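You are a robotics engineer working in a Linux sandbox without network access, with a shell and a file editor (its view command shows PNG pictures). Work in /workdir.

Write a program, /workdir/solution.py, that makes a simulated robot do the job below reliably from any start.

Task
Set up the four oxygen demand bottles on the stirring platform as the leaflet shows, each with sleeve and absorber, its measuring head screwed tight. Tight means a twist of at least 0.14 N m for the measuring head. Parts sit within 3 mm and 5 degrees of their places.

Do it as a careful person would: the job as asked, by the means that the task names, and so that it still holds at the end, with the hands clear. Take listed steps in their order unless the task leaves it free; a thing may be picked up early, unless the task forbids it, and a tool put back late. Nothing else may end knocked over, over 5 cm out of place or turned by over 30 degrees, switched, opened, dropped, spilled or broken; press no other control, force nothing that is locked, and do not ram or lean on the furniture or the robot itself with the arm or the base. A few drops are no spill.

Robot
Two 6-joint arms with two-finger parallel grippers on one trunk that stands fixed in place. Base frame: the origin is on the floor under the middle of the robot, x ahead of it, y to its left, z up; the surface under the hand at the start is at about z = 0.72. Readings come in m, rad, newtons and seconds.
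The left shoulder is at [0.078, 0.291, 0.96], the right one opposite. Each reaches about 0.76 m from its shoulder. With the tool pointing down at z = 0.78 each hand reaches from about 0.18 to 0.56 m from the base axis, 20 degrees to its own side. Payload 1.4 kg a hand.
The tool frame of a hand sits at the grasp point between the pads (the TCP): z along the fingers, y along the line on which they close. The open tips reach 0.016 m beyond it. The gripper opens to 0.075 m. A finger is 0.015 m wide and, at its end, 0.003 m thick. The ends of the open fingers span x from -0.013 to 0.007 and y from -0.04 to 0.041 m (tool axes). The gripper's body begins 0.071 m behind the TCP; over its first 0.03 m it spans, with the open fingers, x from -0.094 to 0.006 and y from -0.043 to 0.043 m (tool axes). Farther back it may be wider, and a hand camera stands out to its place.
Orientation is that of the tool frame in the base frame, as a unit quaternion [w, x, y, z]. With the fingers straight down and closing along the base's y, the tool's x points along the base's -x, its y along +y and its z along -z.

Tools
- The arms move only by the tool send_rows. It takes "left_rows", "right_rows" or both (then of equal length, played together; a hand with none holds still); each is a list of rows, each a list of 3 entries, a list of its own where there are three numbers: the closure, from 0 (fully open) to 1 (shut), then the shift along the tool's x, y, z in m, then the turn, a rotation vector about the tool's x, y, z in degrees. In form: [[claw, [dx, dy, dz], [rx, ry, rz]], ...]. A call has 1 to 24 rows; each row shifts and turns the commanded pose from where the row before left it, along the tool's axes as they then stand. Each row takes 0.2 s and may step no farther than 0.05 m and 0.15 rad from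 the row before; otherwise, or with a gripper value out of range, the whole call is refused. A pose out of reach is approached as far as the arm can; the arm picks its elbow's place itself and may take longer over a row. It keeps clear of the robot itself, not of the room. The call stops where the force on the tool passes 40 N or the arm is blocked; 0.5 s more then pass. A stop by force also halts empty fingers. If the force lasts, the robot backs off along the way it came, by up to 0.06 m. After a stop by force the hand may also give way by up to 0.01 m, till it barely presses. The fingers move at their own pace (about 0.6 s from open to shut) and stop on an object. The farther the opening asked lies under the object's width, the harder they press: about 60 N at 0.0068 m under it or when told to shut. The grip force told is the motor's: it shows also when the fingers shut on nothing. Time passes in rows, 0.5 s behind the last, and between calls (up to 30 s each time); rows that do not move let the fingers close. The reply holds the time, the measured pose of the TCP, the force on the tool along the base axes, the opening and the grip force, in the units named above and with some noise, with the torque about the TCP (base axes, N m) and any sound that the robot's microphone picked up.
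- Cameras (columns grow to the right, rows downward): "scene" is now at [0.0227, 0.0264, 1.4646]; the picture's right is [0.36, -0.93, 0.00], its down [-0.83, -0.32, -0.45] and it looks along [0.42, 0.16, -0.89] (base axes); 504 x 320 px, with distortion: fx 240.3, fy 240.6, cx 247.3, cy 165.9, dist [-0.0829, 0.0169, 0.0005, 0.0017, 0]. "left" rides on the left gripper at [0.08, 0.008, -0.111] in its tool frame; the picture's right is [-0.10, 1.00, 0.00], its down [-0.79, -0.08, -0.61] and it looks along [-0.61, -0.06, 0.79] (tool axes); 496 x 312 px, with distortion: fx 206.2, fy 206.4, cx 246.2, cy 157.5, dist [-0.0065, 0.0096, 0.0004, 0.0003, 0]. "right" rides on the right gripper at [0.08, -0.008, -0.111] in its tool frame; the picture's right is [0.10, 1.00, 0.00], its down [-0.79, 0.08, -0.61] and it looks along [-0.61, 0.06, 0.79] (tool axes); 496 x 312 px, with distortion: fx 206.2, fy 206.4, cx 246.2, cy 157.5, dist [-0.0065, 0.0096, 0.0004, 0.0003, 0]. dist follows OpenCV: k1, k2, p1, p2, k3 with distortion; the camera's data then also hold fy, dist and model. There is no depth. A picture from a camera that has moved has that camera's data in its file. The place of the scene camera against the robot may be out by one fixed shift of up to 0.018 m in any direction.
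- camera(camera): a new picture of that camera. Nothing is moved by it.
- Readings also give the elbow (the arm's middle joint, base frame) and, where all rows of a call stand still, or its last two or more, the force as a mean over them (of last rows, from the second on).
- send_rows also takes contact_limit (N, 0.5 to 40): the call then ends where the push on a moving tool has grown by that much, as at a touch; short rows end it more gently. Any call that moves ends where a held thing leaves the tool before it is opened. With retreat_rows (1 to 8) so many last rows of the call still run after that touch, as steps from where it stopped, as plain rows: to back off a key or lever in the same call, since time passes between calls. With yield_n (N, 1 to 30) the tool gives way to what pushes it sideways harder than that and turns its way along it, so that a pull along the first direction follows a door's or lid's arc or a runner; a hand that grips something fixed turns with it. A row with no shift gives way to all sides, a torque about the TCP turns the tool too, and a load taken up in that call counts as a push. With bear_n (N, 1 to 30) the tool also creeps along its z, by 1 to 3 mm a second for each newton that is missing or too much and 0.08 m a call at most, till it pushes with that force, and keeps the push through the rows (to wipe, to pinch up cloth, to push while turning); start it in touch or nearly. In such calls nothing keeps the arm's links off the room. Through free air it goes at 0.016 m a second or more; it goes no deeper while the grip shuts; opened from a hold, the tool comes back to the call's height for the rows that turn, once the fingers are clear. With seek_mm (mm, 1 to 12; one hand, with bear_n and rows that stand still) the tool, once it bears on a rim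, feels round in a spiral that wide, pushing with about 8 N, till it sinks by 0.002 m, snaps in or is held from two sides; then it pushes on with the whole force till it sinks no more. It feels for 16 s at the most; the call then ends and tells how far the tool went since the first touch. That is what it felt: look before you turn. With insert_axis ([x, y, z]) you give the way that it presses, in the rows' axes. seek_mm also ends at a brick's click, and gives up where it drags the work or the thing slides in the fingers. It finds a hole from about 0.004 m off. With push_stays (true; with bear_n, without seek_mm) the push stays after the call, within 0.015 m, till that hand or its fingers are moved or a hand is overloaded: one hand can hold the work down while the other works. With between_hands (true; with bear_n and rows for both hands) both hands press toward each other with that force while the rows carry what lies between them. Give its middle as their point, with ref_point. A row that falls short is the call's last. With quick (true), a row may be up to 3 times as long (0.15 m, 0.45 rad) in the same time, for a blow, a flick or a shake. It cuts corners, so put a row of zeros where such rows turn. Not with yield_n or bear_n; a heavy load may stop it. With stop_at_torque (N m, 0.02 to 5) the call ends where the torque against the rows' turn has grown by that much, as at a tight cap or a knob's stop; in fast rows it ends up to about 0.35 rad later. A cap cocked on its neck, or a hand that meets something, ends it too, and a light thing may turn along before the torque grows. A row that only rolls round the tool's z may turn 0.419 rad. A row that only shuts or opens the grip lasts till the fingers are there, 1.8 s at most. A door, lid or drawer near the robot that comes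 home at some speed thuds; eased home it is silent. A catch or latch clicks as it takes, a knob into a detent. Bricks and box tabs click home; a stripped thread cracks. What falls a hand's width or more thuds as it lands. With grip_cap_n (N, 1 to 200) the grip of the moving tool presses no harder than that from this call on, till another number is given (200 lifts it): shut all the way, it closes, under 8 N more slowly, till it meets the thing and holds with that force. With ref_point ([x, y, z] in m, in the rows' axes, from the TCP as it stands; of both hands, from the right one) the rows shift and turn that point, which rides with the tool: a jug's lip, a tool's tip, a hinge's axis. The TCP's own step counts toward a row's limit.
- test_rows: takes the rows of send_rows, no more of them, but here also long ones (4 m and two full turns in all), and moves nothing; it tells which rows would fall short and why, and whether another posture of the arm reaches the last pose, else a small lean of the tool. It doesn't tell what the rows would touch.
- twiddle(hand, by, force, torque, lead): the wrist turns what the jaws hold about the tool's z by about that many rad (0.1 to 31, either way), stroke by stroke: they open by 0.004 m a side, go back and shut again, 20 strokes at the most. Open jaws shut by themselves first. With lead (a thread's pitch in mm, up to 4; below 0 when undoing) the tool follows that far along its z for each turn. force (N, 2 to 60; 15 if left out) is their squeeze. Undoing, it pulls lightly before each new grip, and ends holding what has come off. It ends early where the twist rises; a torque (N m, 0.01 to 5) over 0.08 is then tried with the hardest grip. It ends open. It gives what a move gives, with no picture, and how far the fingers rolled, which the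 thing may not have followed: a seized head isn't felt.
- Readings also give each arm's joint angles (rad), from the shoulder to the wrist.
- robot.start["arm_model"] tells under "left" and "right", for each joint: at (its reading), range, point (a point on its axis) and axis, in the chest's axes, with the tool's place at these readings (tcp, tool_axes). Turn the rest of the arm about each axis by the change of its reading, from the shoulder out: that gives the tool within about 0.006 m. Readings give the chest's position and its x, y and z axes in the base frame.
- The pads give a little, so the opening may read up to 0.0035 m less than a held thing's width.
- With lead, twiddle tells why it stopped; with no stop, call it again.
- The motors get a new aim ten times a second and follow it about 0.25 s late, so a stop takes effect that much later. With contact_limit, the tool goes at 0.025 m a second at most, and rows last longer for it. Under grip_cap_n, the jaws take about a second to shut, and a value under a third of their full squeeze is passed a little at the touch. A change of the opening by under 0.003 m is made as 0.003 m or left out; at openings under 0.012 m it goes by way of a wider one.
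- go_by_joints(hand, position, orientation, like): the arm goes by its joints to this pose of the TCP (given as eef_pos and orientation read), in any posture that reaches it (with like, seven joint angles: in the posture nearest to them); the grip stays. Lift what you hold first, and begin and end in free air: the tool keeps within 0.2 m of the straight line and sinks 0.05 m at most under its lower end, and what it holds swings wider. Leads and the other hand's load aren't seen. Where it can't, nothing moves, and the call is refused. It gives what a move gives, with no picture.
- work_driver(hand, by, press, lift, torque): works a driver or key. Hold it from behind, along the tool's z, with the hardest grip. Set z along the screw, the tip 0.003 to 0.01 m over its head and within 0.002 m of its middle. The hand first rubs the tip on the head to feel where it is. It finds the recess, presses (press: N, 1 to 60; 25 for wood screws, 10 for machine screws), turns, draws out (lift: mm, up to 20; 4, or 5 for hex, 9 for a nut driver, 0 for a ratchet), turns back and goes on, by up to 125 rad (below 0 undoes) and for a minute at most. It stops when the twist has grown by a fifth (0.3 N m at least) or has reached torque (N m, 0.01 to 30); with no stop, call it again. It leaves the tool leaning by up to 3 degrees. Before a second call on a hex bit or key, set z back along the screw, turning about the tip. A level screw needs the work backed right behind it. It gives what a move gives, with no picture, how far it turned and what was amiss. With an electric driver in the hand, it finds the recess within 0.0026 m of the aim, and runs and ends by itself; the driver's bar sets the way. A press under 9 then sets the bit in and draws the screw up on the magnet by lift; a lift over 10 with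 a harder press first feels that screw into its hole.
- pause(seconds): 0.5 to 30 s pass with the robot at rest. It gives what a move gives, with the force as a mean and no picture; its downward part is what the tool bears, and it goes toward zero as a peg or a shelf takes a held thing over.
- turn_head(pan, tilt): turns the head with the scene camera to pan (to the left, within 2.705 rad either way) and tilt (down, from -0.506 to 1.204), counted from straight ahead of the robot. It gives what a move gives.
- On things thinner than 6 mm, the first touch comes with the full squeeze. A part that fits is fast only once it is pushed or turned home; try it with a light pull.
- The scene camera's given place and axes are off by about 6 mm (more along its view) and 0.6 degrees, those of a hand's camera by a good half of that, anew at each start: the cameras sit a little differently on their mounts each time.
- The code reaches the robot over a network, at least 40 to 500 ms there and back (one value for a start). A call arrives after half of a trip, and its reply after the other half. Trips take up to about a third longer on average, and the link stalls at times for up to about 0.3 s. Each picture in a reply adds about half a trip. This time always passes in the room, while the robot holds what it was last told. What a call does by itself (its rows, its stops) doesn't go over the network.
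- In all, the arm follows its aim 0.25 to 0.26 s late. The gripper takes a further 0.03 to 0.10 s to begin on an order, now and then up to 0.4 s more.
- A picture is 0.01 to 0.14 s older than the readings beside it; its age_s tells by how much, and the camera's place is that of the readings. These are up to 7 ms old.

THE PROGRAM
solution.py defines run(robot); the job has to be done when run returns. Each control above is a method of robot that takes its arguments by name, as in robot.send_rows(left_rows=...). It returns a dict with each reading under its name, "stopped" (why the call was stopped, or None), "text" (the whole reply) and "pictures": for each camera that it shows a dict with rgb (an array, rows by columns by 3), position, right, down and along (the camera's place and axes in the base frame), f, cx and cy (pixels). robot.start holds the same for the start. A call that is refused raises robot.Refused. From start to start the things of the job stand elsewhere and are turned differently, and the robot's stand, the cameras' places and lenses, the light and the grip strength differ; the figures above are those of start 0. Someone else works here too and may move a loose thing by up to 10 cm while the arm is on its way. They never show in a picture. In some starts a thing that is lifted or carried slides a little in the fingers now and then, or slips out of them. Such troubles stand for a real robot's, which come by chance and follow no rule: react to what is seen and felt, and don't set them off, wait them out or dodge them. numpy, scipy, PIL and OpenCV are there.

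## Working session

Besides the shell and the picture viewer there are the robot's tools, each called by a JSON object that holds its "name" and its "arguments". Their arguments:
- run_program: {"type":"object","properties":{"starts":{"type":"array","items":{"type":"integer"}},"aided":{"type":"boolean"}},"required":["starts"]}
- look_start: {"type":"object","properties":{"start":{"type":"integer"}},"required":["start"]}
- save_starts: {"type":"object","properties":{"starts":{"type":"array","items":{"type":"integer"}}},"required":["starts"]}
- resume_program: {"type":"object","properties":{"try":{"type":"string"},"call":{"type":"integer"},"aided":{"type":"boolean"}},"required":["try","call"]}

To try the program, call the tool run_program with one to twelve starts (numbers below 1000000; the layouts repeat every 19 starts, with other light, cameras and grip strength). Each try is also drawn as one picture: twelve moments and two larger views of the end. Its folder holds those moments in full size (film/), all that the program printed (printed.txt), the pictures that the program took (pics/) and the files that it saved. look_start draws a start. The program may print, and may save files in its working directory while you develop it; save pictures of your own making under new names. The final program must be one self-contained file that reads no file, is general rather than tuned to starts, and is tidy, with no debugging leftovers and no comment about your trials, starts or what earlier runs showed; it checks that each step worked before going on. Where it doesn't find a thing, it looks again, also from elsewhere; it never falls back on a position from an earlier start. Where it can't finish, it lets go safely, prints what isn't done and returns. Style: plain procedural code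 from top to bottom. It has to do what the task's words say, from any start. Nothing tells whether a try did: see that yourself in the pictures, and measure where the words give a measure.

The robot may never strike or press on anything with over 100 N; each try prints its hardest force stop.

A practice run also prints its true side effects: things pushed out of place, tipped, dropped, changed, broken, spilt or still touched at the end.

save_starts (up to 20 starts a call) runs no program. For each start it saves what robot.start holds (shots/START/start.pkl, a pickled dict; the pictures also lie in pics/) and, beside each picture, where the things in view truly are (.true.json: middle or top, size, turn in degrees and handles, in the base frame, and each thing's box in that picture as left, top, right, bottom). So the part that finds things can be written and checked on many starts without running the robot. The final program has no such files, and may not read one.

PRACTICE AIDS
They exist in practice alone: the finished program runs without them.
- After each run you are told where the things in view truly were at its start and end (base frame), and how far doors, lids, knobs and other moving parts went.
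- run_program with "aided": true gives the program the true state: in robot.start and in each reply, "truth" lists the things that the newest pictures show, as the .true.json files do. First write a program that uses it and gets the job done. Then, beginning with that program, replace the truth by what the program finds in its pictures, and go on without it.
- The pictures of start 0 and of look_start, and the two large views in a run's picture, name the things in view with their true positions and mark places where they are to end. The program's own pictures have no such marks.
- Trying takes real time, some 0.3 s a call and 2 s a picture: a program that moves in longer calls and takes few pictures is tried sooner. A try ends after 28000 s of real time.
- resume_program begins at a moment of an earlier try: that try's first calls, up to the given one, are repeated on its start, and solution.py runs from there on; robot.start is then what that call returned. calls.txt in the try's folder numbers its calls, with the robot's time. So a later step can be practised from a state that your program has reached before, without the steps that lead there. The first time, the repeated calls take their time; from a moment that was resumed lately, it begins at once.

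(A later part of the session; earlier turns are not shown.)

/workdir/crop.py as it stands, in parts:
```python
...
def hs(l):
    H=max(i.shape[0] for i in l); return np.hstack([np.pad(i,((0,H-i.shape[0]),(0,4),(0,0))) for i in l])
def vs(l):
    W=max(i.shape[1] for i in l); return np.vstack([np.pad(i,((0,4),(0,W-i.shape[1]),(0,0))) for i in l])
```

```bash
cd /workdir && cat t3.py t4.py t5.py t6.py truth3.py crop.py lay.py
```

```text
from vis0 import *; from crop import *; from lib0 import *
from scipy.optimize import least_squares
D=pickle.load(open('runs/004_start3/data.pkl','rb'));P=D['pics']
def mount(h):
    s=-SIDE[h]; R=np.array([[0.0975*s,0.9952,0],[-0.7872,0.0771*s,-0.6119],[-0.609,0.0597*s,0.7909]]).T
    u,_,v=np.linalg.svd(R); return np.array([0.0803,-0.0077*s,-0.1108]),u@v
obs=[]
for s in range(19):
    d=pickle.load(open(f'shots/{s}/start.pkl','rb'))
    for k,h in enumerate(SIDE): obs.append((d['pictures'][h],h,0.075,2*s+k))
for i,op in zip([19,20,21,22,23],[.056,.038,.019,0,.075]): obs.append((P[i],'left',op,6));obs.append((P[i+22],'right',op,7))
for i in [0,1,4,12,15]: obs.append((P[i],'left',.075,6))
for i in [24,27,34,38]: obs.append((P[i],'right',.075,7))
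# vertices x,w,z (mm) going from the outer base over the tip to the inner base
V=np.array([[6.7,18.4,-39.3],[6.7,11.4,-22.3],[6.7,7,-11.5],[6.7,2.4,15],[6.7,0,15.6],[-4,0,16.7],[-18,0,1.7],[-44.5,0,-40.3]],float)
free=[(0,1),(1,1),(2,1),(2,2),(3,1),(5,0),(6,0),(7,0),(3,2)]
def pts(V,op,s,ss):
    X=np.stack([np.interp(ss,np.arange(len(V)),V[:,k]) for k in range(3)],1)/1000; X[:,1]=s*(X[:,1]+op/2); return X
def proj(p,h,c,X):
    t,R=mount(h); return project(p,(X-t-c[:3]/1000)@R@rv(c[3:]/100))
ss=np.concatenate([np.linspace(0.1,2.95,36),[3.3,3.5,3.7],np.linspace(4.3,6.6,24)])
C=np.zeros((38,6))
imgs=[o[0]['rgb'].astype(np.float32) for o in obs]
g=np.stack(np.meshgrid(*[np.arange(-12,12.1,1.5)]*3),-1).reshape(-1,3)
for (p,h,op,k),im in zip(obs[:38],imgs):
    gray=cv2.GaussianBlur(np.log(im.mean(2)+20),(0,0),1.0);sc=0
    for s in(-1,1):
        uv=proj(p,h,C[k],pts(V,op,s,ss));T=proj(p,h,C[k],pts(V,op,s,ss+.01))-uv;n=T[:,::-1]*[1,-1]*-s/np.linalg.norm(T,axis=1)[:,None]
        t,R=mount(h);U=project(p,(pts(V,op,s,ss)[None]-t-g[:,None]/1000)@R)
        sc=sc+np.clip(sample(gray,U+2*n)-sample(gray,U-2*n),-.5,.5).mean(1)
    C[k,:3]=g[sc.argmax()]
for it,L in enumerate([4,3,2,1.5]):
    M=[]
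    for (p,h,op,k),im in zip(obs,imgs):
        for s in(-1,1):
            q=ss[ss<3.9] if op<0.03 else ss
            uv=proj(p,h,C[k],pts(V,op,s,q));T=proj(p,h,C[k],pts(V,op,s,q+.01))-uv;n=T[:,::-1]*[1,-1]*-s/np.linalg.norm(T,axis=1)[:,None]
            o,m=edges(im,uv,n,L,1);ok=m>8;M.append((p,h,op,k,s,q[ok],(uv+o[:,None]*n)[ok],n[ok]))
    def unpack(x):
        W=V.copy()
        for j,f in enumerate(free): W[f]=x[j]
        return W,x[len(free):].reshape(38,6)
    def res(x):
        W,c=unpack(x)
        return np.concatenate([((proj(p,h,c[k],pts(W,op,s,q))-u)*n).sum(1) for p,h,op,k,s,q,u,n in M]+[(c*[.04,.04,.04,.5,.5,.5]).ravel()])
    x=np.concatenate([[V[f] for f in free],C.ravel()])
    sp=np.zeros((len(res(x)),len(x)),bool);sp[:,:len(free)]=1;i=0
    for m in M: sp[i:i+len(m[5]),len(free)+6*m[3]:len(free)+6*m[3]+6]=1;i+=len(m[5])
    sp[i:,len(free):]=np.eye(228)
    r=least_squares(res,x,loss='soft_l1',f_scale=0.3,jac_sparsity=sp,max_nfev=60,x_scale="jac");V,C=unpack(r.x)
    print(it,np.median(abs(r.fun)))
print(V.round(2));print(C.mean(0),C.std(0));print(C[6:8])
f=r.fun[:i];sq=np.concatenate([m[5] for m in M]);sd=np.concatenate([np.full(len(m[5]),m[4]*SIDE[m[1]]) for m in M])
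for k in(-1,1): print(np.array([np.median(f[(sq==q)&(sd==k)]) for q in ss]).round(1))
pickle.dump((V,C),open('finger.pkl','wb'))
from vis0 import *; from crop import *; from lib0 import *; from truth3 import *
from scipy.optimize import least_squares
import sys
def register(p,objs,mt,op,rng=np.random.default_rng(0)):
    t0,R0=cam_pose(p); mask=None
    if mt is not None:
        tn,Rn=mount(p['cam']);A=R0@Rn.T;P=t0-A@tn;t0=P+A@mt[0];R0=A@mt[1];mask=finger_mask(p,mt,op)
    else: P=t0
    mp=maps(p,mask);t,R=t0,R0
    sd0=np.array([.004]*3+[.04]*3) if mt is not None else np.array([.012]*3+[.01]*3)
    for sig,f in[(5,1),(2.5,.4),(1.5,.15)]:
        O=scene_points(p,objs,t,R,mask,5);bl={k:cv2.GaussianBlur(m,(0,0),sig*.6) for k,m in mp.items()}
        mu=np.zeros(6);sd=np.diag((sd0*f)**2)
        for it in range(6):
            x=rng.multivariate_normal(mu,sd,300);Rs=Rot.from_rotvec(x[:,3:]).as_matrix();ts=P+x[:,:3]+Rs@(t-P);Rs=Rs@R;sc=0
            for o in O:
                k=o['sil']
                if k.sum()<2: continue
                U=project(p,(o['X'][k][None]-ts[:,None])@Rs);d=min(sig,2 if o['k'] in('ring','capsule') else 9)*o['n'][k]
                sc=sc+(sample(bl[o['k']],U-d)-sample(bl[o['k']],U+d)).sum(1)/np.sqrt(k.sum())
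            e=x[np.argsort(-sc)[:30]];mu=e.mean(0);sd=np.cov(e.T)*1.3+1e-10*np.eye(6)
        t=P+mu[:3]+rv(mu[3:])@(t-P);R=rv(mu[3:])@R
    im=p['rgb'].astype(np.float32)
    for L in[4,3,2,1.5]:
        t,R,O,r=refine(p,im,objs,t,R,mask,L)
    return t,R,O,r,mask
def refine(p,im,objs,t,R,mask,L):
        O=scene_points(p,objs,t,R,mask)
        for o in O:
            d,m=edges(im,o['uv'],o['n'],L);o['m']=m;o['e']=o['uv']+d[:,None]*o['n'];o['w']=ramp(m,4,20)
        X,E,N,w=[np.concatenate([o[k] for o in O]) for k in('X','e','n','w')]
        f=lambda x:np.r_[((project(p,(X-t-x[:3])@rv(x[3:])@R)-E)*N).sum(1)*w,x*[100,100,100,30,30,30]]
        r=least_squares(f,np.zeros(6),loss='cauchy',f_scale=L*.25,x_scale=[1e-3]*3+[1e-2]*3)
        return t+r.x[:3],rv(r.x[3:])@R,O,r
if __name__=='__main__':
    D=pickle.load(open('runs/004_start3/data.pkl','rb'));P=D['pics'];V,C=pickle.load(open('finger.pkl','rb'))
    objs,pl=truth(3); objs+=[('ring',pl[0]+rz(pl[1])@[x*0.085,0,0]) for x in(-1.5,-.5,.5,1.5)]+[('head',np.array([.598,-.383,.72]))]
    res={};ims=[]
    rd=[D['log'][i-1] for i,r in enumerate(D['log']) if 'taken' in r]
    for i,p in enumerate(P):
        if p['tag']=='claw' or i in(10,11): continue
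        h=p['cam'];mt=mount(h,C[6+(h=='right')]) if h!='scene' else None
        t,R,O,r,mask=register(p,objs,mt,.075);res[i]=(t,R,mask,rd[i])
        t0,R0=cam_pose(p)
        if mt:
            tn,Rn=mount(h);A0=R0@Rn.T;P0=t0-A0@tn;A=R@mt[1].T;Pt=t-A@mt[0]
            print(i,h,len(r.fun),np.median(abs(r.fun)).round(2),'dP',((Pt-P0)*1e3).round(1),'dR',np.degrees(vr(A@A0.T)).round(1),'tool',np.degrees(vr(A0.T@A)).round(1),np.round(rd[i][h+'_joint angles'],2))
        else: print(i,h,np.median(abs(r.fun)).round(2),((t-t0)*1e3).round(1),np.degrees(vr(R@R0.T)).round(2))
    pickle.dump((res,objs),open('reg.pkl','wb'))
from t4 import *
import vis0
D=pickle.load(open('runs/004_start3/data.pkl','rb'));P=D['pics']
res,objs=pickle.load(open('reg.pkl','rb'))
ids=[i for i in res if i not in(4,14,16)]
cams={i:res[i][:2] for i in ids}
o0=[c.copy() for k,c in objs]
# parameter -> list of (kind,vertex,coord)
par=[[('bottle',1,0)],[('bottle',2,0),('bottle',3,0)],[('bottle',2,1)]]+[[('bottle',i,0)] for i in(4,5,6)]+[[('bottle',3,1)],[('bottle',7,0),('bottle',8,0)],[('bottle',8,1),('bottle',9,1)],[('bottle',9,0),('bottle',10,0)],[('bottle',11,0)],[('bottle',12,0),('bottle',13,0)],[('bottle',11,1),('bottle',12,1)]]
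par+=[[('sleeve',1,0)],[('sleeve',2,1)],[('sleeve',2,0),('sleeve',3,0)],[('sleeve',3,1),('sleeve',4,1)],[('sleeve',4,0),('sleeve',5,0)],[('sleeve',5,1),('sleeve',6,1)],[('sleeve',6,0),('sleeve',7,0)],[('sleeve',8,0)],[('sleeve',7,1),('sleeve',8,1)]]
par+=[[('capsule',1,0),('capsule',2,0)],[('capsule',3,0)],[('capsule',3,1),('capsule',4,1)]]
par+=[[('head',1,0)],[('head',2,0),('head',3,0)],[('head',3,1),('head',4,1)],[('head',4,0)],[('head',5,0)],[('head',5,1)],[('head',6,0)],[('head',6,1),('head',7,1)]]
par+=[[('ring',0,0),('ring',3,0),('ring',4,0)],[('ring',1,0),('ring',2,0)],[('ring',0,1),('ring',1,1),('ring',4,1)],[('ring',2,1),('ring',3,1)]]
for it,L in enumerate([2.5,2,1.5,1.5]):
    M=[]
    for n,i in enumerate(ids):
        p=P[i];t,R=cams[i]
        for o in scene_points(p,objs,t,R,res[i][2]):
            d,m=edges(p['rgb'].astype(np.float32),o['uv'],o['n'],L);o['e']=o['uv']+d[:,None]*o['n'];o['w']=ramp(m,4,20);o['c']=n;o['d']=d
            if o['k']=='capsule': o['w']*=o['X'][:,2]>0.752
            M.append(o)
    nP=len(par);nO=len(objs);N=nP+2*nO+6*len(ids)
    for gn in range(4):
        H=np.zeros((N,N));g=np.zeros(N);allr=[]
        for o in M:
            p=P[ids[o['c']]];t,R=cams[ids[o['c']]];pr=PROF[o['k']];c=objs[o['j']][1]
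            X=surf(pr,o['s'],o['ph'])+c;f=lambda X:(project(p,(X-t)@R)*o['n']).sum(1)
            r=f(X)-(o['e']*o['n']).sum(1);G=np.stack([(f(X+e*1e-5)-f(X))/1e-5 for e in np.eye(3)],1)
            J=np.zeros((len(r),N))
            for a,q in enumerate(par):
                if q[0][0]==o['k']:
                    pp=pr.copy()
                    for _,v,k in q: pp[v,k]+=1
                    J[:,a]=(G*(surf(pp,o['s'],o['ph'])+c-X)).sum(1)
            J[:,nP+2*o['j']:nP+2*o['j']+2]=G[:,:2];b=nP+2*nO+6*o['c'];J[:,b:b+3]=-G;J[:,b+3:b+6]=-np.cross(X-t,G)
            w=o['w']/(1+(r/(.2*L))**2)/0.5**2;H+=J.T@(J*w[:,None]);g+=J.T@(w*r);allr.append(r);o['r']=r
        H[:nP,:nP]+=np.eye(nP)/0.001**2
        for j,(k,c) in enumerate(objs):
            s=1/(0.003 if k=='ring' else 0.0001)**2;a=nP+2*j;H[a:a+2,a:a+2]+=np.eye(2)*s;g[a:a+2]+=s*(c-o0[j])[:2]
        x=-np.linalg.solve(H+1e-3*np.eye(N),g)
        for a,q in enumerate(par):
            for k,v,c in q: PROF[k][v,c]+=x[a]
        for j,(k,c) in enumerate(objs): c[:2]+=x[nP+2*j:nP+2*j+2]
        for n,i in enumerate(ids): b=nP+2*nO+6*n;cams[i]=(cams[i][0]+x[b:b+3],rv(x[b+3:b+6])@cams[i][1])
    print(it,np.median(abs(np.concatenate(allr))))
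for k in PROF: print(k,(PROF[k]*1e3).round(2).tolist())
print([(k,((c-a)*1e3).round(1)[:2].tolist()) for (k,c),a in zip(objs,o0)])
for k in PROF:
    s=np.concatenate([o['s'] for o in M if o['k']==k]);r=np.concatenate([o['r'] for o in M if o['k']==k]);q=np.where(s%1==0,s,np.floor(s)+.5)
    print(k,[(float(a),int((q==a).sum()),round(float(np.median(r[q==a])),2),round(float(np.median(abs(r[q==a]))),2)) for a in np.unique(q)])
pickle.dump((cams,objs,PROF),open('ba.pkl','wb'))
def over(i,x0,y0,x1,y1,k):
    im=crop(P[i],x0,y0,x1,y1,k,grid=False)
    for o in scene_points(P[i],objs,*cams[i],res[i][2],1.5):
        for u in o['uv']: cv2.circle(im,(int((u[0]-x0+.5)*k),int((u[1]-y0+.5)*k)),1,(0,255,0),-1)
    return im
cv2.imwrite('v/a.png',vs([hs([over(15,225,95,300,240,4),over(13,320,20,420,120,5),over(37,330,50,395,135,7)]),hs([over(36,200,65,280,155,5),over(9,195,20,320,120,4),over(38,340,40,410,110,6)])]))
from t4 import *
D=pickle.load(open('runs/004_start3/data.pkl','rb'));P=D['pics'];V,C=pickle.load(open('finger.pkl','rb'))
res,_=pickle.load(open('reg.pkl','rb'));cams,objs,_=pickle.load(open('ba.pkl','rb'))
for h in SIDE:
    mt=mount(h,C[6+(h=='right')]);data=[]
    for i in cams:
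        p=P[i]
        if p['cam']!=h: continue
        t0,R0=cam_pose(p);tn,Rn=mount(h);A0=R0@Rn.T;P0=t0-A0@tn;t,R=cams[i];A=R@mt[1].T;Pt=t-A@mt[0]
        q=ik(h,P0,A0)[0];qc=ik(h,*p['cmd'])[0] if i<39 else q;data.append((i,q,Pt,A,qc-q))
        0 and print(i,'dP',((Pt-P0)*1e3).round(1),'dq',np.degrees(ik(h,Pt,A)[0]-q).round(1),'q',q.round(2),'cmd-q',np.degrees(qc-q).round(1),((P0-pose(h,res[i][3])[0])*1e3).round(1))
    def model(x,q,m,e):
        q=q.copy();q[[0,1,3,4,5,6]]+=x[:6];p,A=fk(h,q)
        if m>=3:
            r=np.hypot(*(p-base(h))[:2]);ph=q[1]+q[3]+q[4]-np.pi/2
            q[1]+=x[12]*r;q[3]+=x[13]*(r-.264*np.sin(q[1]));q[4]+=x[14]*np.cos(ph)*.25;p,A=fk(h,q)
        if m>=4: q+=x[15]*np.clip(e/0.005,-1,1)*0.01;p,A=fk(h,q)
        if m>=1: p=p+A@x[6:9]
        if m>=2: A=A@rv(x[9:12])
        return p+x[16:19],A
    for m in range(5):
        f=lambda x:np.concatenate([np.r_[(model(x,q,m,e)[0]-Pt)*1e3,np.degrees(vr(model(x,q,m,e)[1]@A.T))*3] for i,q,Pt,A,e in data]+[x*3])
        r=least_squares(f,np.zeros(19));e=r.fun[:-19].reshape(-1,6)
        print(h,m,'rms',e.std(0)/[1,1,1,3,3,3],np.degrees(r.x[:6]).round(1),(r.x[6:9]*1e3).round(1),np.degrees(r.x[9:12]).round(1),r.x[12:])
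import json,numpy as np
KIND={'oxygen demand bottle':'bottle','rubber sleeve':'sleeve','absorber capsule':'capsule','measuring head':'head','stirring platform':'platform'}
def truth(s):
    th={}
    for c in ['scene','left','right']:
        for t in json.load(open(f'/workdir/shots/{s}/pics/000_{c}.true.json'))['things']: th[(t['name'],tuple(t['centre']))]=t
    o=[];pl=None
    for (n,c),t in th.items():
        if KIND[n]=='platform': pl=(np.array([c[0],c[1],0.75]),np.radians(t['yaw']))
        else: o.append((KIND[n],np.array([c[0],c[1],t['foot_top_z'][0]])))
    return o,pl
import pickle,cv2,numpy as np
def crop(p,x0,y0,x1,y1,k=6,g=0.75,grid=True):
    im=(255*(p['rgb'][y0:y1,x0:x1,::-1]/255.)**g).astype(np.uint8)
    im=cv2.resize(im,None,fx=k,fy=k,interpolation=cv2.INTER_CUBIC)
    if grid:
        for x in range((x0+9)//10*10,x1,10):
            u=int((x-x0+.5)*k); cv2.line(im,(u,0),(u,6),(0,255,255),1); 
            if x%20==0: cv2.putText(im,str(x),(u-12,18),0,0.4,(0,255,255),1)
        for y in range((y0+9)//10*10,y1,10):
            v=int((y-y0+.5)*k); cv2.line(im,(0,v),(6,v),(0,255,255),1); cv2.putText(im,str(y),(8,v+4),0,0.4,(0,255,255),1)
    return im
def hs(l):
    H=max(i.shape[0] for i in l); return np.hstack([np.pad(i,((0,H-i.shape[0]),(0,4),(0,0))) for i in l])
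def vs(l):
    W=max(i.shape[1] for i in l); return np.vstack([np.pad(i,((0,4),(0,W-i.shape[1]),(0,0))) for i in l])
import json,pickle,numpy as np
for s in range(19):
    th={}
    for c in ['scene','left','right']:
        for t in json.load(open(f'shots/{s}/pics/000_{c}.true.json'))['things']:
            th[(t['name'],tuple(t['centre']))]=t
    d=pickle.load(open(f'shots/{s}/start.pkl','rb'))
    print('START',s,d['left_eef_pos'],d['right_eef_pos'],d['head pan, tilt'],d['chest position'])
    by={}
    for (n,c),t in th.items(): by.setdefault(n,[]).append(t)
    for n,l in by.items():
        print('  ',n,l[0]['size'],l[0]['foot_top_z'],' '.join(f"({t['centre'][0]:.3f},{t['centre'][1]:.3f}"+(f",y{t['yaw']:.0f}" if 'plat' in n else '')+(f",t{t['tilt']}" if t['tilt'] else '')+")" for t in l))
```

```bash
cd /workdir && cat e7.py e8.py e13.py t18.py e2.py; python3 lay.py
```

```text
def run(robot):
    init(robot)
    line('right',[0.15,-0.58,1.0],tool(-0.8,0))
    ring=[np.array([0.521,0.054,0.748])+rz(np.radians(-91))@[x*0.088,0,0] for x in(-1.5,-.5,.5,1.5)]
    h='left';R=ring[1];t=np.radians(30)
    src=np.array([0.476,0.333,0.72]);g=pick(h,src+UP*0.072,tool(azim(h,src),t),40,0,2.5,0.95)
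    P,A,off=insert(h,'bottle',R,0.748,t,g[1].T@(src-g[0]),0.02,[0.012,0.006,0.0,-0.003],0.95,0.0625)
    ARM[h]['load']=0;line(h,here(h)[0],A,n=2);claw(h,0);line(h,P+UP*0.1,A,0.01);b=tr(R)[0];R=np.array(b['centre']);zb=b['foot_top_z'][0]
    src=np.array([0.363,0.016,0.72]);g=pick(h,*tcp_for(src,0.72+0.039,t,azim(h,src)),5,0.3,0,0.96)
    P,A,off=insert(h,'sleeve',R,zb+0.125-0.034,t,g[1].T@(src-g[0]),0.04,[0.03,0.02,0.01,0.0,-0.003],0.96,0.023)
    claw(h,0.5);line(h,P+UP*0.04,A,0.01);tr(R);snap(h,'after')
    src=np.array([0.400,-0.059,0.727]);g=pick(h,*tcp_for(src,0.777-0.012,t,azim(h,src)),10,0.5,0,0.98)
    P,A,off=insert(h,'caps',R,zb+0.125+0.012,t,g[1].T@(src-g[0]),0.004,[-0.004,-0.012,-0.025,-0.035],0.98,0.025)
    claw(h,0.6);line(h,P+UP*0.0,A,0.01);tr(R);snap(h,'after')
    line(h,P+UP*0.05,A);line('left',[0.15,0.58,1.0],tool(0.8,0))
    h='right';t=np.radians(55)
    src=np.array([0.396,-0.297,0.72]);g=pick(h,src+UP*0.038,tool(azim(h,src),t),40,0,0.6,0.99)
    P,A,off=insert(h,'head',R,zb+0.125,t,g[1].T@(src-g[0]),0.028,[0.015,0.005,0.0,-0.004,-0.007],0.99,0.027)
    C=np.r_[R[:2],zb+0.119];a=azim(h,R);cur=0;save()
    for k in range(8):
        for a1 in([-0.25,-0.5] if k==0 else [0.17,-0.17,-0.5]):
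            turn(h,C,off,t,a+cur,a+a1,4.0);cur=a1;Pm,Am=here(h);st(h,f'turn {k} {a1} {((Pm+Am@off-C)*1e3).round(1)}')
        o=tr(R);C[2]=[t_['foot_top_z'][0] for t_ in o if 'head' in t_['name']][0]
        ARM[h]['load']=0;A=tool(a+cur,t);follow(h,[to_read(h,C-A@off,A)]*2,0.0);claw(h,0.1);turn(h,C,off,t,a+cur,a+0.5,0.0);cur=0.5;A=tool(a+cur,t);settle(h,C-A@off,A,off,tol=0.0012);claw(h,1)
    save()
def run(robot):
    init(robot);h='right';ARM[h]['claw']=1
    ARM[h]['cmd']=fk(h,np.array([0.6066506635254307, 0.8785463971578307, 1.1261554084426946, 0.31637430729173, 1.0784694806619082, -0.3694170288744619]))
    t=np.radians(55);R=np.array([0.522,0.098]);off=np.array([0.0367,-0.0023,0.0232]);C=np.r_[R,0.8625];a=azim(h,R);cur=0.5
    for k,dn in enumerate([4,4,4,4,4,4,4,4,8,8,12,12,16]):
        e=[]
        for a1 in[0.3,0.1,-0.1,-0.3,-0.5]:
            turn(h,C,off,t,a+cur,a+a1,dn,0.05);cur=a1;Pm,Am=here(h);e.append((S['m'][h+'_wrist_torque'][2],*np.degrees(ik(h,*ARM[h]['cmd'])-ARM[h]['q'])[4:].round(1).tolist()))
        o=tr(R,quiet=True);C[2]=[t_['foot_top_z'][0] for t_ in o if 'head' in t_['name']][0]
        print(k,dn,'#',len(S['log'])-1,e,S['m'][h+'_ft_force'][2],[(t_['name'][-4:],t_['yaw'],t_['tilt'],t_['foot_top_z'][0]) for t_ in o if t_['name'][-4:] in('head','ttle')])
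        A=tool(a+cur,t);follow(h,[to_read(h,C-A@off,A)]*2,0.0);claw(h,0.1);turn(h,C,off,t,a+cur,a+0.5,0.0);cur=0.5;A=tool(a+cur,t);settle(h,C-A@off,A,off,tol=0.0012);claw(h,1)
    save()
def run(robot):
    init(robot);h='right';g='left';ARM[h]['claw']=1;D=np.radians
    ARM[h]['cmd']=fk(h,np.array([0.6143576883485814, 0.8586659812450304, 1.152434100751733, 0.2975010388178234, 1.0973662227490484, -0.36032969120662517]))
    claw(h,0.15);R=np.array([0.521,0.0985]);t=D(42)
    A=tool(D(66),t);C=np.r_[R,0.908];off=np.array([0,0,0.005]);line(h,C-A@off,A);settle(h,C-A@off,A,off);claw(h,1,grip_cap_n=60)
    ARM[g]['claw']=0.08;B=tool(D(15),D(78));G=np.r_[R,0.825]-B[:,2]*0.008
    line(g,[0.36,0.22,0.90],tool(-0.3,1.1));line(g,G-B[:,2]*0.06,B);settle(g,G-B[:,2]*0.06,B,tol=0.0015);snap(g);line(g,G,B,0.01);settle(g,G,B,tol=0.0012);snap(g);snap(h);claw(g,1,grip_cap_n=60);st(g,'hold')
    def rep(tag):
        o=tr(R,quiet=True);Y={t_['name'][-4:]:t_['yaw'] for t_ in o};m=S['m']
        print(tag,len(S['log'])-2,'T',m[h+'_wrist_torque'][2],m[g+'_wrist_torque'][2],'e',np.degrees(ik(h,*ARM[h]['cmd'])-ARM[h]['q'])[4:].round(1),np.degrees(ik(g,*ARM[g]['cmd'])-ARM[g]['q'])[4:].round(1),Y.get('ttle'),(Y.get('head',0)-Y.get('ttle',0))%360,[t_['tilt'] for t_ in o][-1:])
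    rep('start')
    for k in range(4):
        for a in range(66,42,-4):
            turn(h,C,off,t,D(a),D(a-4),0,0.03);rep(f'{k} {a-4}')
        if k==0: snap(g);snap(h)
        turn(h,C,off,t,D(42),D(45),0,0.03);claw(h,0.18);turn(h,C,off,t,D(45),D(66),0);settle(h,C-A@off,A,off,tol=0.001);claw(h,1)
    save()
from geo import *;from truth3 import truth
import sys
D=np.radians
def search(h1,h2,c,posts,stroke=3):
    az,tl,z,sh=[a.ravel() for a in np.meshgrid(D(np.arange(-120,121,6)),D([66,70,74,78,82]),[.795,.805,.815,.825],[0.008])]
    A=tool(az,tl);P=np.c_[np.tile(c[:2],(len(z),1)),z]-A[...,2]*sh[:,None];ok=within(ik(h1,P,A))>0;az,tl,z,A,P=az[ok],tl[ok],z[ok],A[ok],P[ok]
    if not len(z): return (-99,)
    X,r=balls(h1,P,A,0.062);g1=np.minimum(np.minimum(gap(X,r,posts),gap(X[:,28:],r[28:],[[*c[:2],.026,.921]])),(X[...,2]-r).min(1)-FLOOR)
    azs=D(np.arange(-150,151,8));bb=(-99,)
    for t2 in D(np.arange(0,91,10)):
        A2=tool(azs,t2);P2=np.r_[c[:2],.908]-A2[...,2]*0.005;X2,r2=balls(h2,P2,A2,0.056);g2=np.where(within(ik(h2,P2,A2))>0,gap(X2,r2,posts),-1);ok2=g2>0
        if ok2.sum()<=stroke: continue
        for k in np.argsort(-g1):
            if g1[k]*1e3<=max(bb[0],0): break
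            g=g2.copy();g[ok2]=np.minimum(g[ok2],(np.linalg.norm(X2[ok2][:,:,None]-X[k],axis=-1)-r2[:,None]-r).min((1,2)))
            m=np.minimum(np.lib.stride_tricks.sliding_window_view(g,stroke+1).min(1),g1[k]);j=m.argmax()
            if m[j]*1e3>bb[0]: bb=(round(m[j]*1e3),*np.degrees([az[k],tl[k]]).round(),z[k],*np.degrees([azs[j],t2]).round())
    return bb
FLOOR=0.742
for s in range(19):
    o,pl=truth(s);u=np.array([np.cos(pl[1]),np.sin(pl[1]),0]);u*=np.sign(u[1]);R=[pl[0]+u*x*.088 for x in(-1.5,-.5,.5,1.5)];out=[]
    for i,c in enumerate(R):
        posts=[[*(pl[0]+u*x)[:2],.055,.762] for x in np.linspace(-.135,.135,7)]
        for j,b in enumerate(R):
            if j!=i: posts+=[[*b[:2],.028,.84],[*b[:2],.026,.921] if j>i else [*b[:2],.016,.893]]
        best=[' '.join(f'{x:g}' for x in search(h1,h2,c,posts)) for h1,h2 in[('left','right'),('right','left')]]
        out.append(f"{np.hypot(*(c-base('left'))[:2]):.2f}/{np.hypot(*(c-base('right'))[:2]):.2f} L[{best[0]}] R[{best[1]}]".replace('0.','.'))
    print(s,' | '.join(out))
def azim(h,p): b=base(h); return np.arctan2(p[1]-b[1],p[0]-b[0])
def visit(h,p,tilt,daz=0,tag=''):
    A=tool(azim(h,p)+np.radians(daz),np.radians(tilt))
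    q,m=ik(h,np.array(p),A)
    if m<0.003 or abs(q[4])>1.53 or abs(q[6])>2.05: print('skip',h,p,tilt,daz,q,m); return
    P0,A0=S['cmd'][h]
    if P0[2]<0.9 or p[2]<0.9:
        go(h,[P0[0],P0[1],max(P0[2],0.94)],A0); go(h,[p[0],p[1],max(p[2],0.94)],A)
    go(h,p,A); show(h); pic=snap(h,tag); pic['cmd']=S['cmd'][h]
def run(robot):
    init(robot)
    go('right',[0.15,-0.58,1.0],tool(-0.8,0))
    h='left'
    visit(h,[0.35,0.3,0.95],0)
    visit(h,[0.40,0.15,0.95],0)
    visit(h,[0.40,0.15,0.95],0,45)
    visit(h,[0.40,0.15,0.95],0,-45)
    visit(h,[0.40,0.15,0.95],0,90)
    visit(h,[0.40,0.15,0.95],20)
    visit(h,[0.40,0.15,0.95],40)
    visit(h,[0.50,0.12,0.90],25)
    visit(h,[0.52,0.09,0.83],20)
    visit(h,[0.52,0.09,0.80],40)
    visit(h,[0.56,0.05,0.92],45)
    visit(h,[0.60,0.0,0.92],60)
    visit(h,[0.46,0.33,0.89],0)
    visit(h,[0.46,0.33,0.89],25)
    visit(h,[0.41,0.32,0.80],50)
    visit(h,[0.40,0.32,0.80],25)
    visit(h,[0.335,0.04,0.775],45)
    visit(h,[0.35,0.025,0.795],0)
    visit(h,[0.35,0.025,0.795],25)
    go(h,S['cmd'][h][0]+[0,0,0.15],S['cmd'][h][1])
    go('left',[0.15,0.58,1.0],tool(0.8,0))
    for c in [0.25,0.5,0.75,1.0,0.0]:
        note(robot.send_rows(left_rows=[[c,[0,0,0],[0,0,0]]])); snap('left','claw')
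    h='right'
    visit(h,[0.35,-0.3,0.95],0)
    visit(h,[0.40,-0.1,0.95],0)
    visit(h,[0.40,-0.1,0.95],0,45)
    visit(h,[0.40,-0.1,0.95],0,-45)
    visit(h,[0.40,-0.1,0.95],0,-90)
    visit(h,[0.40,-0.1,0.95],20)
    visit(h,[0.40,-0.1,0.95],40)
    visit(h,[0.50,-0.05,0.90],25)
    visit(h,[0.52,0.03,0.83],30)
    visit(h,[0.54,0.08,0.92],50)
    visit(h,[0.39,-0.297,0.81],0)
    visit(h,[0.38,-0.297,0.81],25)
    visit(h,[0.335,-0.297,0.775],48)
    visit(h,[0.32,-0.19,0.785],45)
    visit(h,[0.35,-0.18,0.81],10)
    visit(h,[0.27,-0.125,0.775],45)
    visit(h,[0.29,-0.11,0.795],10)
    go(h,S['cmd'][h][0]+[0,0,0.15],S['cmd'][h][1])
    go('right',[0.15,-0.58,1.0],tool(-0.8,0))
    for c in [0.25,0.5,0.75,1.0,0.0]:
        note(robot.send_rows(right_rows=[[c,[0,0,0],[0,0,0]]])); snap('right','claw')
    for pan,tilt in [(0,1.0),(0.5,1.0),(-0.4,1.0),(0.2,1.2)]:
        note(robot.turn_head(pan=pan,tilt=tilt)); snap('scene')
    save()

START 0 [0.291, 0.1658, 0.9859] [0.3646, -0.1495, 0.9473] [0.367, 1.103] [0.0, 0.0002, 0.96]
   stirring platform [0.37, 0.11, 0.042] [0.72, 0.762] (0.564,0.130,y-86)
   oxygen demand bottle [0.056, 0.056, 0.125] [0.72, 0.845] (0.642,0.442) (0.633,0.610) (0.502,0.515) (0.364,0.433)
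   rubber sleeve [0.03, 0.029, 0.046] [0.72, 0.766] (0.463,0.381) (0.517,0.396) (0.608,0.364) (0.486,-0.123)
   absorber capsule [0.012, 0.012, 0.05] [0.727, 0.777] (0.380,0.062) (0.399,0.025) (0.419,-0.012) (0.438,-0.049)
   measuring head [0.052, 0.052, 0.054] [0.72, 0.774] (0.310,-0.121) (0.362,-0.212) (0.757,-0.218)
START 1 [0.2721, 0.5779, 0.9486] [0.2708, -0.0388, 0.9782] [0.25, 1.025] [0.0001, -0.0, 0.96]
   stirring platform [0.37, 0.11, 0.042] [0.72, 0.762] (0.452,0.237,y-96)
   oxygen demand bottle [0.056, 0.056, 0.125] [0.72, 0.845] (0.588,0.207) (0.507,0.680) (0.435,0.585) (0.576,0.543)
   rubber sleeve [0.03, 0.029, 0.046] [0.72, 0.766] (0.247,0.451) (0.332,0.608) (0.485,0.512) (0.323,0.547)
   absorber capsule [0.012, 0.012, 0.05] [0.727, 0.777] (0.324,0.146) (0.324,0.104) (0.323,0.062) (0.323,0.020)
   measuring head [0.052, 0.052, 0.054] [0.72, 0.774] (0.597,-0.028) (0.468,-0.037) (0.489,-0.196)
START 2 [0.2751, 0.443, 0.9692] [0.2936, -0.1587, 1.0146] [0.112, 0.97] [0.0001, 0.0, 0.96]
   stirring platform [0.37, 0.11, 0.042] [0.72, 0.762] (0.613,0.060,y-105)
   oxygen demand bottle [0.056, 0.056, 0.125] [0.72, 0.845] (0.356,0.366) (0.742,0.401) (0.443,0.517) (0.779,0.504)
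   rubber sleeve [0.03, 0.029, 0.046] [0.72, 0.766] (0.699,0.316) (0.567,0.334) (0.444,0.403) (0.477,0.071)
   absorber capsule [0.012, 0.012, 0.05] [0.727, 0.777] (0.459,0.005) (0.438,-0.031) (0.416,-0.067) (0.395,-0.104)
   measuring head [0.052, 0.052, 0.054] [0.72, 0.774] (0.540,-0.211) (0.719,-0.226) (0.418,-0.240)
START 3 [0.2894, 0.4235, 0.9958] [0.327, -0.2194, 0.9469] [0.126, 1.049] [-0.0001, -0.0001, 0.96]
   stirring platform [0.37, 0.11, 0.042] [0.72, 0.762] (0.521,0.054,y-91)
   oxygen demand bottle [0.056, 0.056, 0.125] [0.72, 0.845] (0.694,0.385) (0.476,0.333) (0.460,0.432) (0.660,0.127)
   rubber sleeve [0.03, 0.029, 0.046] [0.72, 0.766] (0.363,0.016) (0.545,0.458) (0.422,0.010) (0.298,-0.102)
   absorber capsule [0.012, 0.012, 0.05] [0.727, 0.777] (0.400,-0.059) (0.386,-0.099) (0.372,-0.138) (0.359,-0.178)
   measuring head [0.052, 0.052, 0.054] [0.72, 0.774] (0.396,-0.297) (0.542,-0.209) (0.716,-0.278)
START 4 [0.2704, 0.0428, 0.9953] [0.3426, -0.1952, 0.9469] [0.126, 1.005] [0.0, -0.0002, 0.9601]
   stirring platform [0.37, 0.11, 0.042] [0.72, 0.762] (0.402,0.016,y-93)
   oxygen demand bottle [0.056, 0.056, 0.125] [0.72, 0.845] (0.498,0.282) (0.579,0.451) (0.247,0.349) (0.428,0.463)
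   rubber sleeve [0.03, 0.029, 0.046] [0.72, 0.766] (0.360,0.258) (0.275,0.105) (0.315,0.311) (0.206,-0.138)
   absorber capsule [0.012, 0.012, 0.05] [0.727, 0.777] (0.299,-0.019) (0.296,-0.061) (0.293,-0.103) (0.290,-0.145)
   measuring head [0.052, 0.052, 0.054] [0.72, 0.774] (0.472,-0.320) (0.349,-0.381) (0.541,-0.217)
START 5 [0.222, 0.5011, 0.9942] [0.2692, -0.0387, 0.947] [0.456, 1.063] [-0.0001, -0.0002, 0.9601]
   stirring platform [0.37, 0.11, 0.042] [0.72, 0.762] (0.479,0.190,y-87)
   oxygen demand bottle [0.056, 0.056, 0.125] [0.72, 0.845] (0.487,0.580) (0.676,0.536) (0.286,0.634) (0.489,0.474)
   rubber sleeve [0.03, 0.029, 0.046] [0.72, 0.766] (0.651,0.465) (0.423,0.417) (0.295,0.201) (0.586,0.330)
   absorber capsule [0.012, 0.012, 0.05] [0.727, 0.777] (0.349,0.148) (0.347,0.106) (0.345,0.064) (0.343,0.022)
   measuring head [0.052, 0.052, 0.054] [0.72, 0.774] (0.316,-0.093) (0.559,-0.067) (0.460,-0.109)
START 6 [0.3015, 0.1415, 1.0224] [0.2576, -0.4652, 1.0128] [0.122, 1.038] [0.0, -0.0, 0.96]
   stirring platform [0.37, 0.11, 0.042] [0.72, 0.762] (0.521,0.107,y-88)
   oxygen demand bottle [0.056, 0.056, 0.125] [0.72, 0.845] (0.726,0.361) (0.590,0.388) (0.689,0.459) (0.345,0.403)
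   rubber sleeve [0.03, 0.029, 0.046] [0.72, 0.766] (0.426,0.222) (0.421,0.164) (0.321,0.025) (0.483,0.449)
   absorber capsule [0.012, 0.012, 0.05] [0.727, 0.777] (0.389,0.054) (0.389,0.012) (0.389,-0.030) (0.389,-0.072)
   measuring head [0.052, 0.052, 0.054] [0.72, 0.774] (0.505,-0.152) (0.667,-0.196) (0.423,-0.243)
START 7 [0.2344, 0.4918, 0.9855] [0.3203, -0.0917, 0.9475] [0.382, 1.11] [-0.0, 0.0, 0.9601]
   stirring platform [0.37, 0.11, 0.042] [0.72, 0.762] (0.478,0.165,y-90)
   oxygen demand bottle [0.056, 0.056, 0.125] [0.72, 0.845] (0.517,0.519) (0.525,0.692) (0.269,0.493) (0.642,0.457)
   rubber sleeve [0.03, 0.029, 0.046] [0.72, 0.766] (0.389,0.467) (0.580,0.196) (0.379,0.079) (0.366,-0.087)
   absorber capsule [0.012, 0.012, 0.05] [0.727, 0.777] (0.257,0.128) (0.262,0.087) (0.267,0.045) (0.272,0.003)
   measuring head [0.052, 0.052, 0.054] [0.72, 0.774] (0.577,-0.148) (0.481,-0.104) (0.460,-0.205)
START 8 [0.3549, 0.4899, 0.9467] [0.3331, -0.2061, 0.9875] [0.318, 1.11] [0.0001, 0.0, 0.96]
   stirring platform [0.37, 0.11, 0.042] [0.72, 0.762] (0.468,0.123,y-96)
   oxygen demand bottle [0.056, 0.056, 0.125] [0.72, 0.845] (0.619,0.537) (0.278,0.601) (0.462,0.464) (0.343,0.387)
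   rubber sleeve [0.03, 0.029, 0.046] [0.72, 0.766] (0.186,0.319) (0.353,0.284) (0.359,0.225) (0.276,0.440)
   absorber capsule [0.012, 0.012, 0.05] [0.727, 0.777] (0.267,0.006) (0.261,-0.036) (0.254,-0.077) (0.248,-0.119)
   measuring head [0.052, 0.052, 0.054] [0.72, 0.774] (0.449,-0.215) (0.270,-0.238) (0.424,-0.321)
START 9 [0.2818, 0.4391, 0.9697] [0.3245, -0.2243, 0.9855] [0.216, 0.965] [-0.0001, 0.0, 0.9598]
   stirring platform [0.37, 0.11, 0.042] [0.72, 0.762] (0.620,0.016,y-90)
   oxygen demand bottle [0.056, 0.056, 0.125] [0.72, 0.845] (0.598,0.288) (0.739,0.485) (0.535,0.438) (0.403,0.455)
   rubber sleeve [0.03, 0.029, 0.046] [0.72, 0.766] (0.612,0.511) (0.360,0.322) (0.491,0.198) (0.347,0.105)
   absorber capsule [0.012, 0.012, 0.05] [0.727, 0.777] (0.468,0.015) (0.446,-0.021) (0.424,-0.056) (0.401,-0.092)
   measuring head [0.052, 0.052, 0.054] [0.72, 0.774] (0.753,-0.347) (0.396,-0.164) (0.632,-0.316)
START 10 [0.368, 0.4601, 0.9474] [0.308, -0.2454, 0.9917] [0.131, 1.094] [0.0001, 0.0002, 0.9599]
   stirring platform [0.37, 0.11, 0.042] [0.72, 0.762] (0.443,0.040,y-92)
   oxygen demand bottle [0.056, 0.056, 0.125] [0.72, 0.845] (0.369,0.332) (0.610,0.333) (0.374,0.518) (0.486,0.456)
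   rubber sleeve [0.03, 0.029, 0.046] [0.72, 0.766] (0.234,0.378) (0.227,0.482) (0.292,0.061) (0.238,-0.223)
   absorber capsule [0.012, 0.012, 0.05] [0.727, 0.777] (0.268,0.003) (0.268,-0.039) (0.268,-0.081) (0.268,-0.123)
   measuring head [0.052, 0.052, 0.054] [0.72, 0.774] (0.386,-0.195) (0.544,-0.240) (0.363,-0.354)
START 11 [0.3831, 0.4325, 0.9441] [0.295, -0.2619, 0.9829] [0.286, 1.096] [0.0002, -0.0, 0.96]
   stirring platform [0.37, 0.11, 0.042] [0.72, 0.762] (0.457,0.049,y-83)
   oxygen demand bottle [0.056, 0.056, 0.125] [0.72, 0.845] (0.590,0.223) (0.375,0.341) (0.548,0.414) (0.343,0.425)
   rubber sleeve [0.03, 0.029, 0.046] [0.72, 0.766] (0.462,0.279) (0.284,0.313) (0.245,0.077) (0.603,0.006)
   absorber capsule [0.012, 0.012, 0.05] [0.727, 0.777] (0.331,-0.100) (0.318,-0.140) (0.306,-0.180) (0.293,-0.220)
   measuring head [0.052, 0.052, 0.054] [0.72, 0.774] (0.434,-0.385) (0.576,-0.216) (0.556,-0.324)
START 12 [0.231, 0.4945, 1.0165] [0.3234, -0.0798, 0.9477] [0.346, 1.089] [-0.0001, 0.0001, 0.9601]
   stirring platform [0.37, 0.11, 0.042] [0.72, 0.762] (0.486,0.203,y-90)
   oxygen demand bottle [0.056, 0.056, 0.125] [0.72, 0.845] (0.674,0.500) (0.430,0.721) (0.410,0.621) (0.451,0.499)
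   rubber sleeve [0.03, 0.029, 0.046] [0.72, 0.766] (0.560,0.491) (0.592,0.216) (0.335,0.597) (0.375,0.377)
   absorber capsule [0.012, 0.012, 0.05] [0.727, 0.777] (0.279,0.128) (0.280,0.086) (0.280,0.044) (0.281,0.002)
   measuring head [0.052, 0.052, 0.054] [0.72, 0.774] (0.348,-0.144) (0.376,0.056) (0.610,-0.184)
START 13 [0.3261, 0.2222, 0.9883] [0.2672, -0.0493, 0.9484] [0.375, 1.087] [-0.0001, -0.0001, 0.96]
   stirring platform [0.37, 0.11, 0.042] [0.72, 0.762] (0.390,0.172,y-95)
   oxygen demand bottle [0.056, 0.056, 0.125] [0.72, 0.845] (0.452,0.609) (0.429,0.456) (0.327,0.562) (0.636,0.506)
   rubber sleeve [0.03, 0.029, 0.046] [0.72, 0.766] (0.266,0.215) (0.547,0.410) (0.202,0.286) (0.510,0.111)
   absorber capsule [0.012, 0.012, 0.05] [0.727, 0.777] (0.272,0.143) (0.260,0.103) (0.249,0.062) (0.237,0.022)
   measuring head [0.052, 0.052, 0.054] [0.72, 0.774] (0.280,-0.098) (0.521,0.033) (0.481,-0.075)
START 14 [0.3077, 0.2479, 0.9743] [0.3238, -0.0815, 0.9477] [0.422, 1.086] [0.0002, -0.0001, 0.9601]
   stirring platform [0.37, 0.11, 0.042] [0.72, 0.762] (0.412,0.202,y-87)
   oxygen demand bottle [0.056, 0.056, 0.125] [0.72, 0.845] (0.224,0.582) (0.506,0.471) (0.414,0.501) (0.510,0.632)
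   rubber sleeve [0.03, 0.029, 0.046] [0.72, 0.766] (0.389,0.425) (0.248,0.226) (0.294,0.348) (0.531,0.316)
   absorber capsule [0.012, 0.012, 0.05] [0.727, 0.777] (0.293,0.148) (0.281,0.108) (0.270,0.068) (0.258,0.027)
   measuring head [0.052, 0.052, 0.054] [0.72, 0.774] (0.389,-0.049) (0.300,-0.079) (0.528,-0.151)
START 15 [0.3561, 0.1698, 0.9482] [0.3144, -0.1081, 0.9855] [0.298, 1.134] [-0.0, -0.0, 0.9599]
   stirring platform [0.37, 0.11, 0.042] [0.72, 0.762] (0.519,0.051,y93)
   oxygen demand bottle [0.056, 0.056, 0.125] [0.72, 0.845] (0.474,0.534) (0.357,0.580) (0.447,0.356) (0.754,0.452)
   rubber sleeve [0.03, 0.029, 0.046] [0.72, 0.766] (0.291,0.227) (0.310,0.362) (0.442,0.425) (0.548,0.374)
   absorber capsule [0.012, 0.012, 0.05] [0.727, 0.777] (0.311,0.068) (0.319,0.027) (0.327,-0.014) (0.334,-0.056)
   measuring head [0.052, 0.052, 0.054] [0.72, 0.774] (0.556,-0.210) (0.402,-0.189) (0.630,-0.046)
START 16 [0.3418, 0.5064, 0.9472] [0.3572, -0.1607, 0.9479] [-0.065, 0.923] [0.0001, 0.0001, 0.96]
   stirring platform [0.37, 0.11, 0.042] [0.72, 0.762] (0.481,-0.009,y75)
   oxygen demand bottle [0.056, 0.056, 0.125] [0.72, 0.845] (0.545,0.344) (0.397,0.243) (0.463,0.473) (0.498,0.564)
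   rubber sleeve [0.03, 0.029, 0.046] [0.72, 0.766] (0.254,0.144) (0.385,0.350) (0.353,0.409) (0.575,0.250)
   absorber capsule [0.012, 0.012, 0.05] [0.727, 0.777] (0.315,0.067) (0.317,0.025) (0.320,-0.017) (0.323,-0.059)
   measuring head [0.052, 0.052, 0.054] [0.72, 0.774] (0.313,-0.336) (0.305,-0.253) (0.714,-0.195)
START 17 [0.3631, 0.1552, 0.9471] [0.2586, -0.0843, 1.0153] [0.265, 1.108] [-0.0001, -0.0001, 0.96]
   stirring platform [0.37, 0.11, 0.042] [0.72, 0.762] (0.426,0.115,y-89)
   oxygen demand bottle [0.056, 0.056, 0.125] [0.72, 0.845] (0.359,0.423) (0.239,0.451) (0.500,0.403)
   rubber sleeve [0.03, 0.029, 0.046] [0.72, 0.766] (0.347,0.338) (0.206,0.071) (0.335,-0.165) (0.334,0.169)
   absorber capsule [0.012, 0.012, 0.05] [0.727, 0.777] (0.267,0.109) (0.269,0.067) (0.271,0.025) (0.273,-0.017)
   measuring head [0.052, 0.052, 0.054] [0.72, 0.774] (0.522,-0.123) (0.411,-0.143) (0.381,-0.273) (0.228,-0.098)
START 18 [0.3366, 0.2067, 0.9799] [0.2846, -0.4295, 0.9724] [0.367, 1.025] [0.0001, 0.0, 0.9601]
   stirring platform [0.37, 0.11, 0.042] [0.72, 0.762] (0.488,0.252,y125)
   oxygen demand bottle [0.056, 0.056, 0.125] [0.72, 0.845] (0.208,0.467) (0.301,0.419) (0.278,0.544) (0.126,0.521)
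   rubber sleeve [0.03, 0.029, 0.046] [0.72, 0.766] (0.238,0.345) (0.227,0.282) (0.447,0.080) (0.194,0.170)
   absorber capsule [0.012, 0.012, 0.05] [0.727, 0.777] (0.340,0.024) (0.380,0.009) (0.419,-0.006) (0.459,-0.020)
   measuring head [0.052, 0.052, 0.054] [0.72, 0.774] (0.524,-0.122) (0.629,-0.144) (0.698,0.003)
```

View /workdir/start0/pics/000_scene.png

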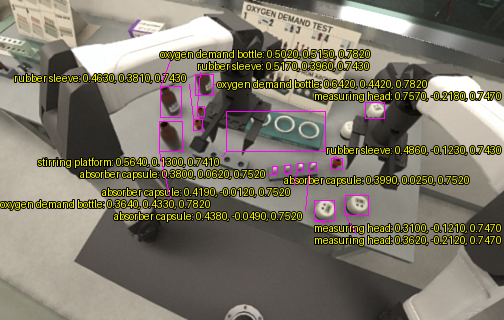

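```bash
cd /workdir && cat > t20.py <<'E'
from crop import *
D=pickle.load(open('runs/010_start3/data.pkl','rb'));P=D['pics']
print([(i,p['cam'],p['tag']) for i,p in enumerate(P) if p['cam']!='scene'])
ims=[p['rgb'][...,::-1] for p in P if p['cam']!='scene']
cv2.imwrite('v/a.png',vs([hs(ims[i:i+3]) for i in range(0,9,3)]))
D=pickle.load(open('runs/004_start3/data.pkl','rb'));P=D['pics']
cv2.imwrite('v/b.png',vs([hs([P[i]['rgb'][...,::-1] for i in l]) for l in [[0,1,5],[6,7,14],[24,25,33],[46,47,48]]]))
E
python3 t20.py; ls runs; ls runs/010_start3 runs/010_start3/pics | head -40
```

```text
[(2, 'left', 'pre'), (3, 'left', 'placed'), (8, 'left', 'pre'), (9, 'left', 'placed'), (12, 'left', 'after'), (15, 'left', 'pre'), (16, 'left', 'placed'), (19, 'left', 'after'), (22, 'right', 'pre'), (23, 'right', 'placed')]
002_start3
003_start3
004_start3
005_start22
005_start3
006_start3
007_start3
008_start3
009_start3
010_start3
011_start3
012_start3
013_start3
014_start3
015_start3
016_start3
017_start3
018_start3
runs/010_start3:
calls.txt
data.pkl
film
film.png
pics
printed.txt
solution.py

runs/010_start3/pics:
000_left.json
000_left.png
000_right.json
000_right.png
000_scene.json
000_scene.png
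027_scene.json
027_scene.png
030_scene.json
030_scene.png
032_left.json
032_left.png
038_left.json
038_left.png
039_scene.json
039_scene.png
043_scene.json
043_scene.png
063_scene.json
063_scene.png
072_scene.json
072_scene.png
083_left.json
083_left.png
091_left.json
091_left.png
092_scene.json
092_scene.png
095_scene.json
095_scene.png
```

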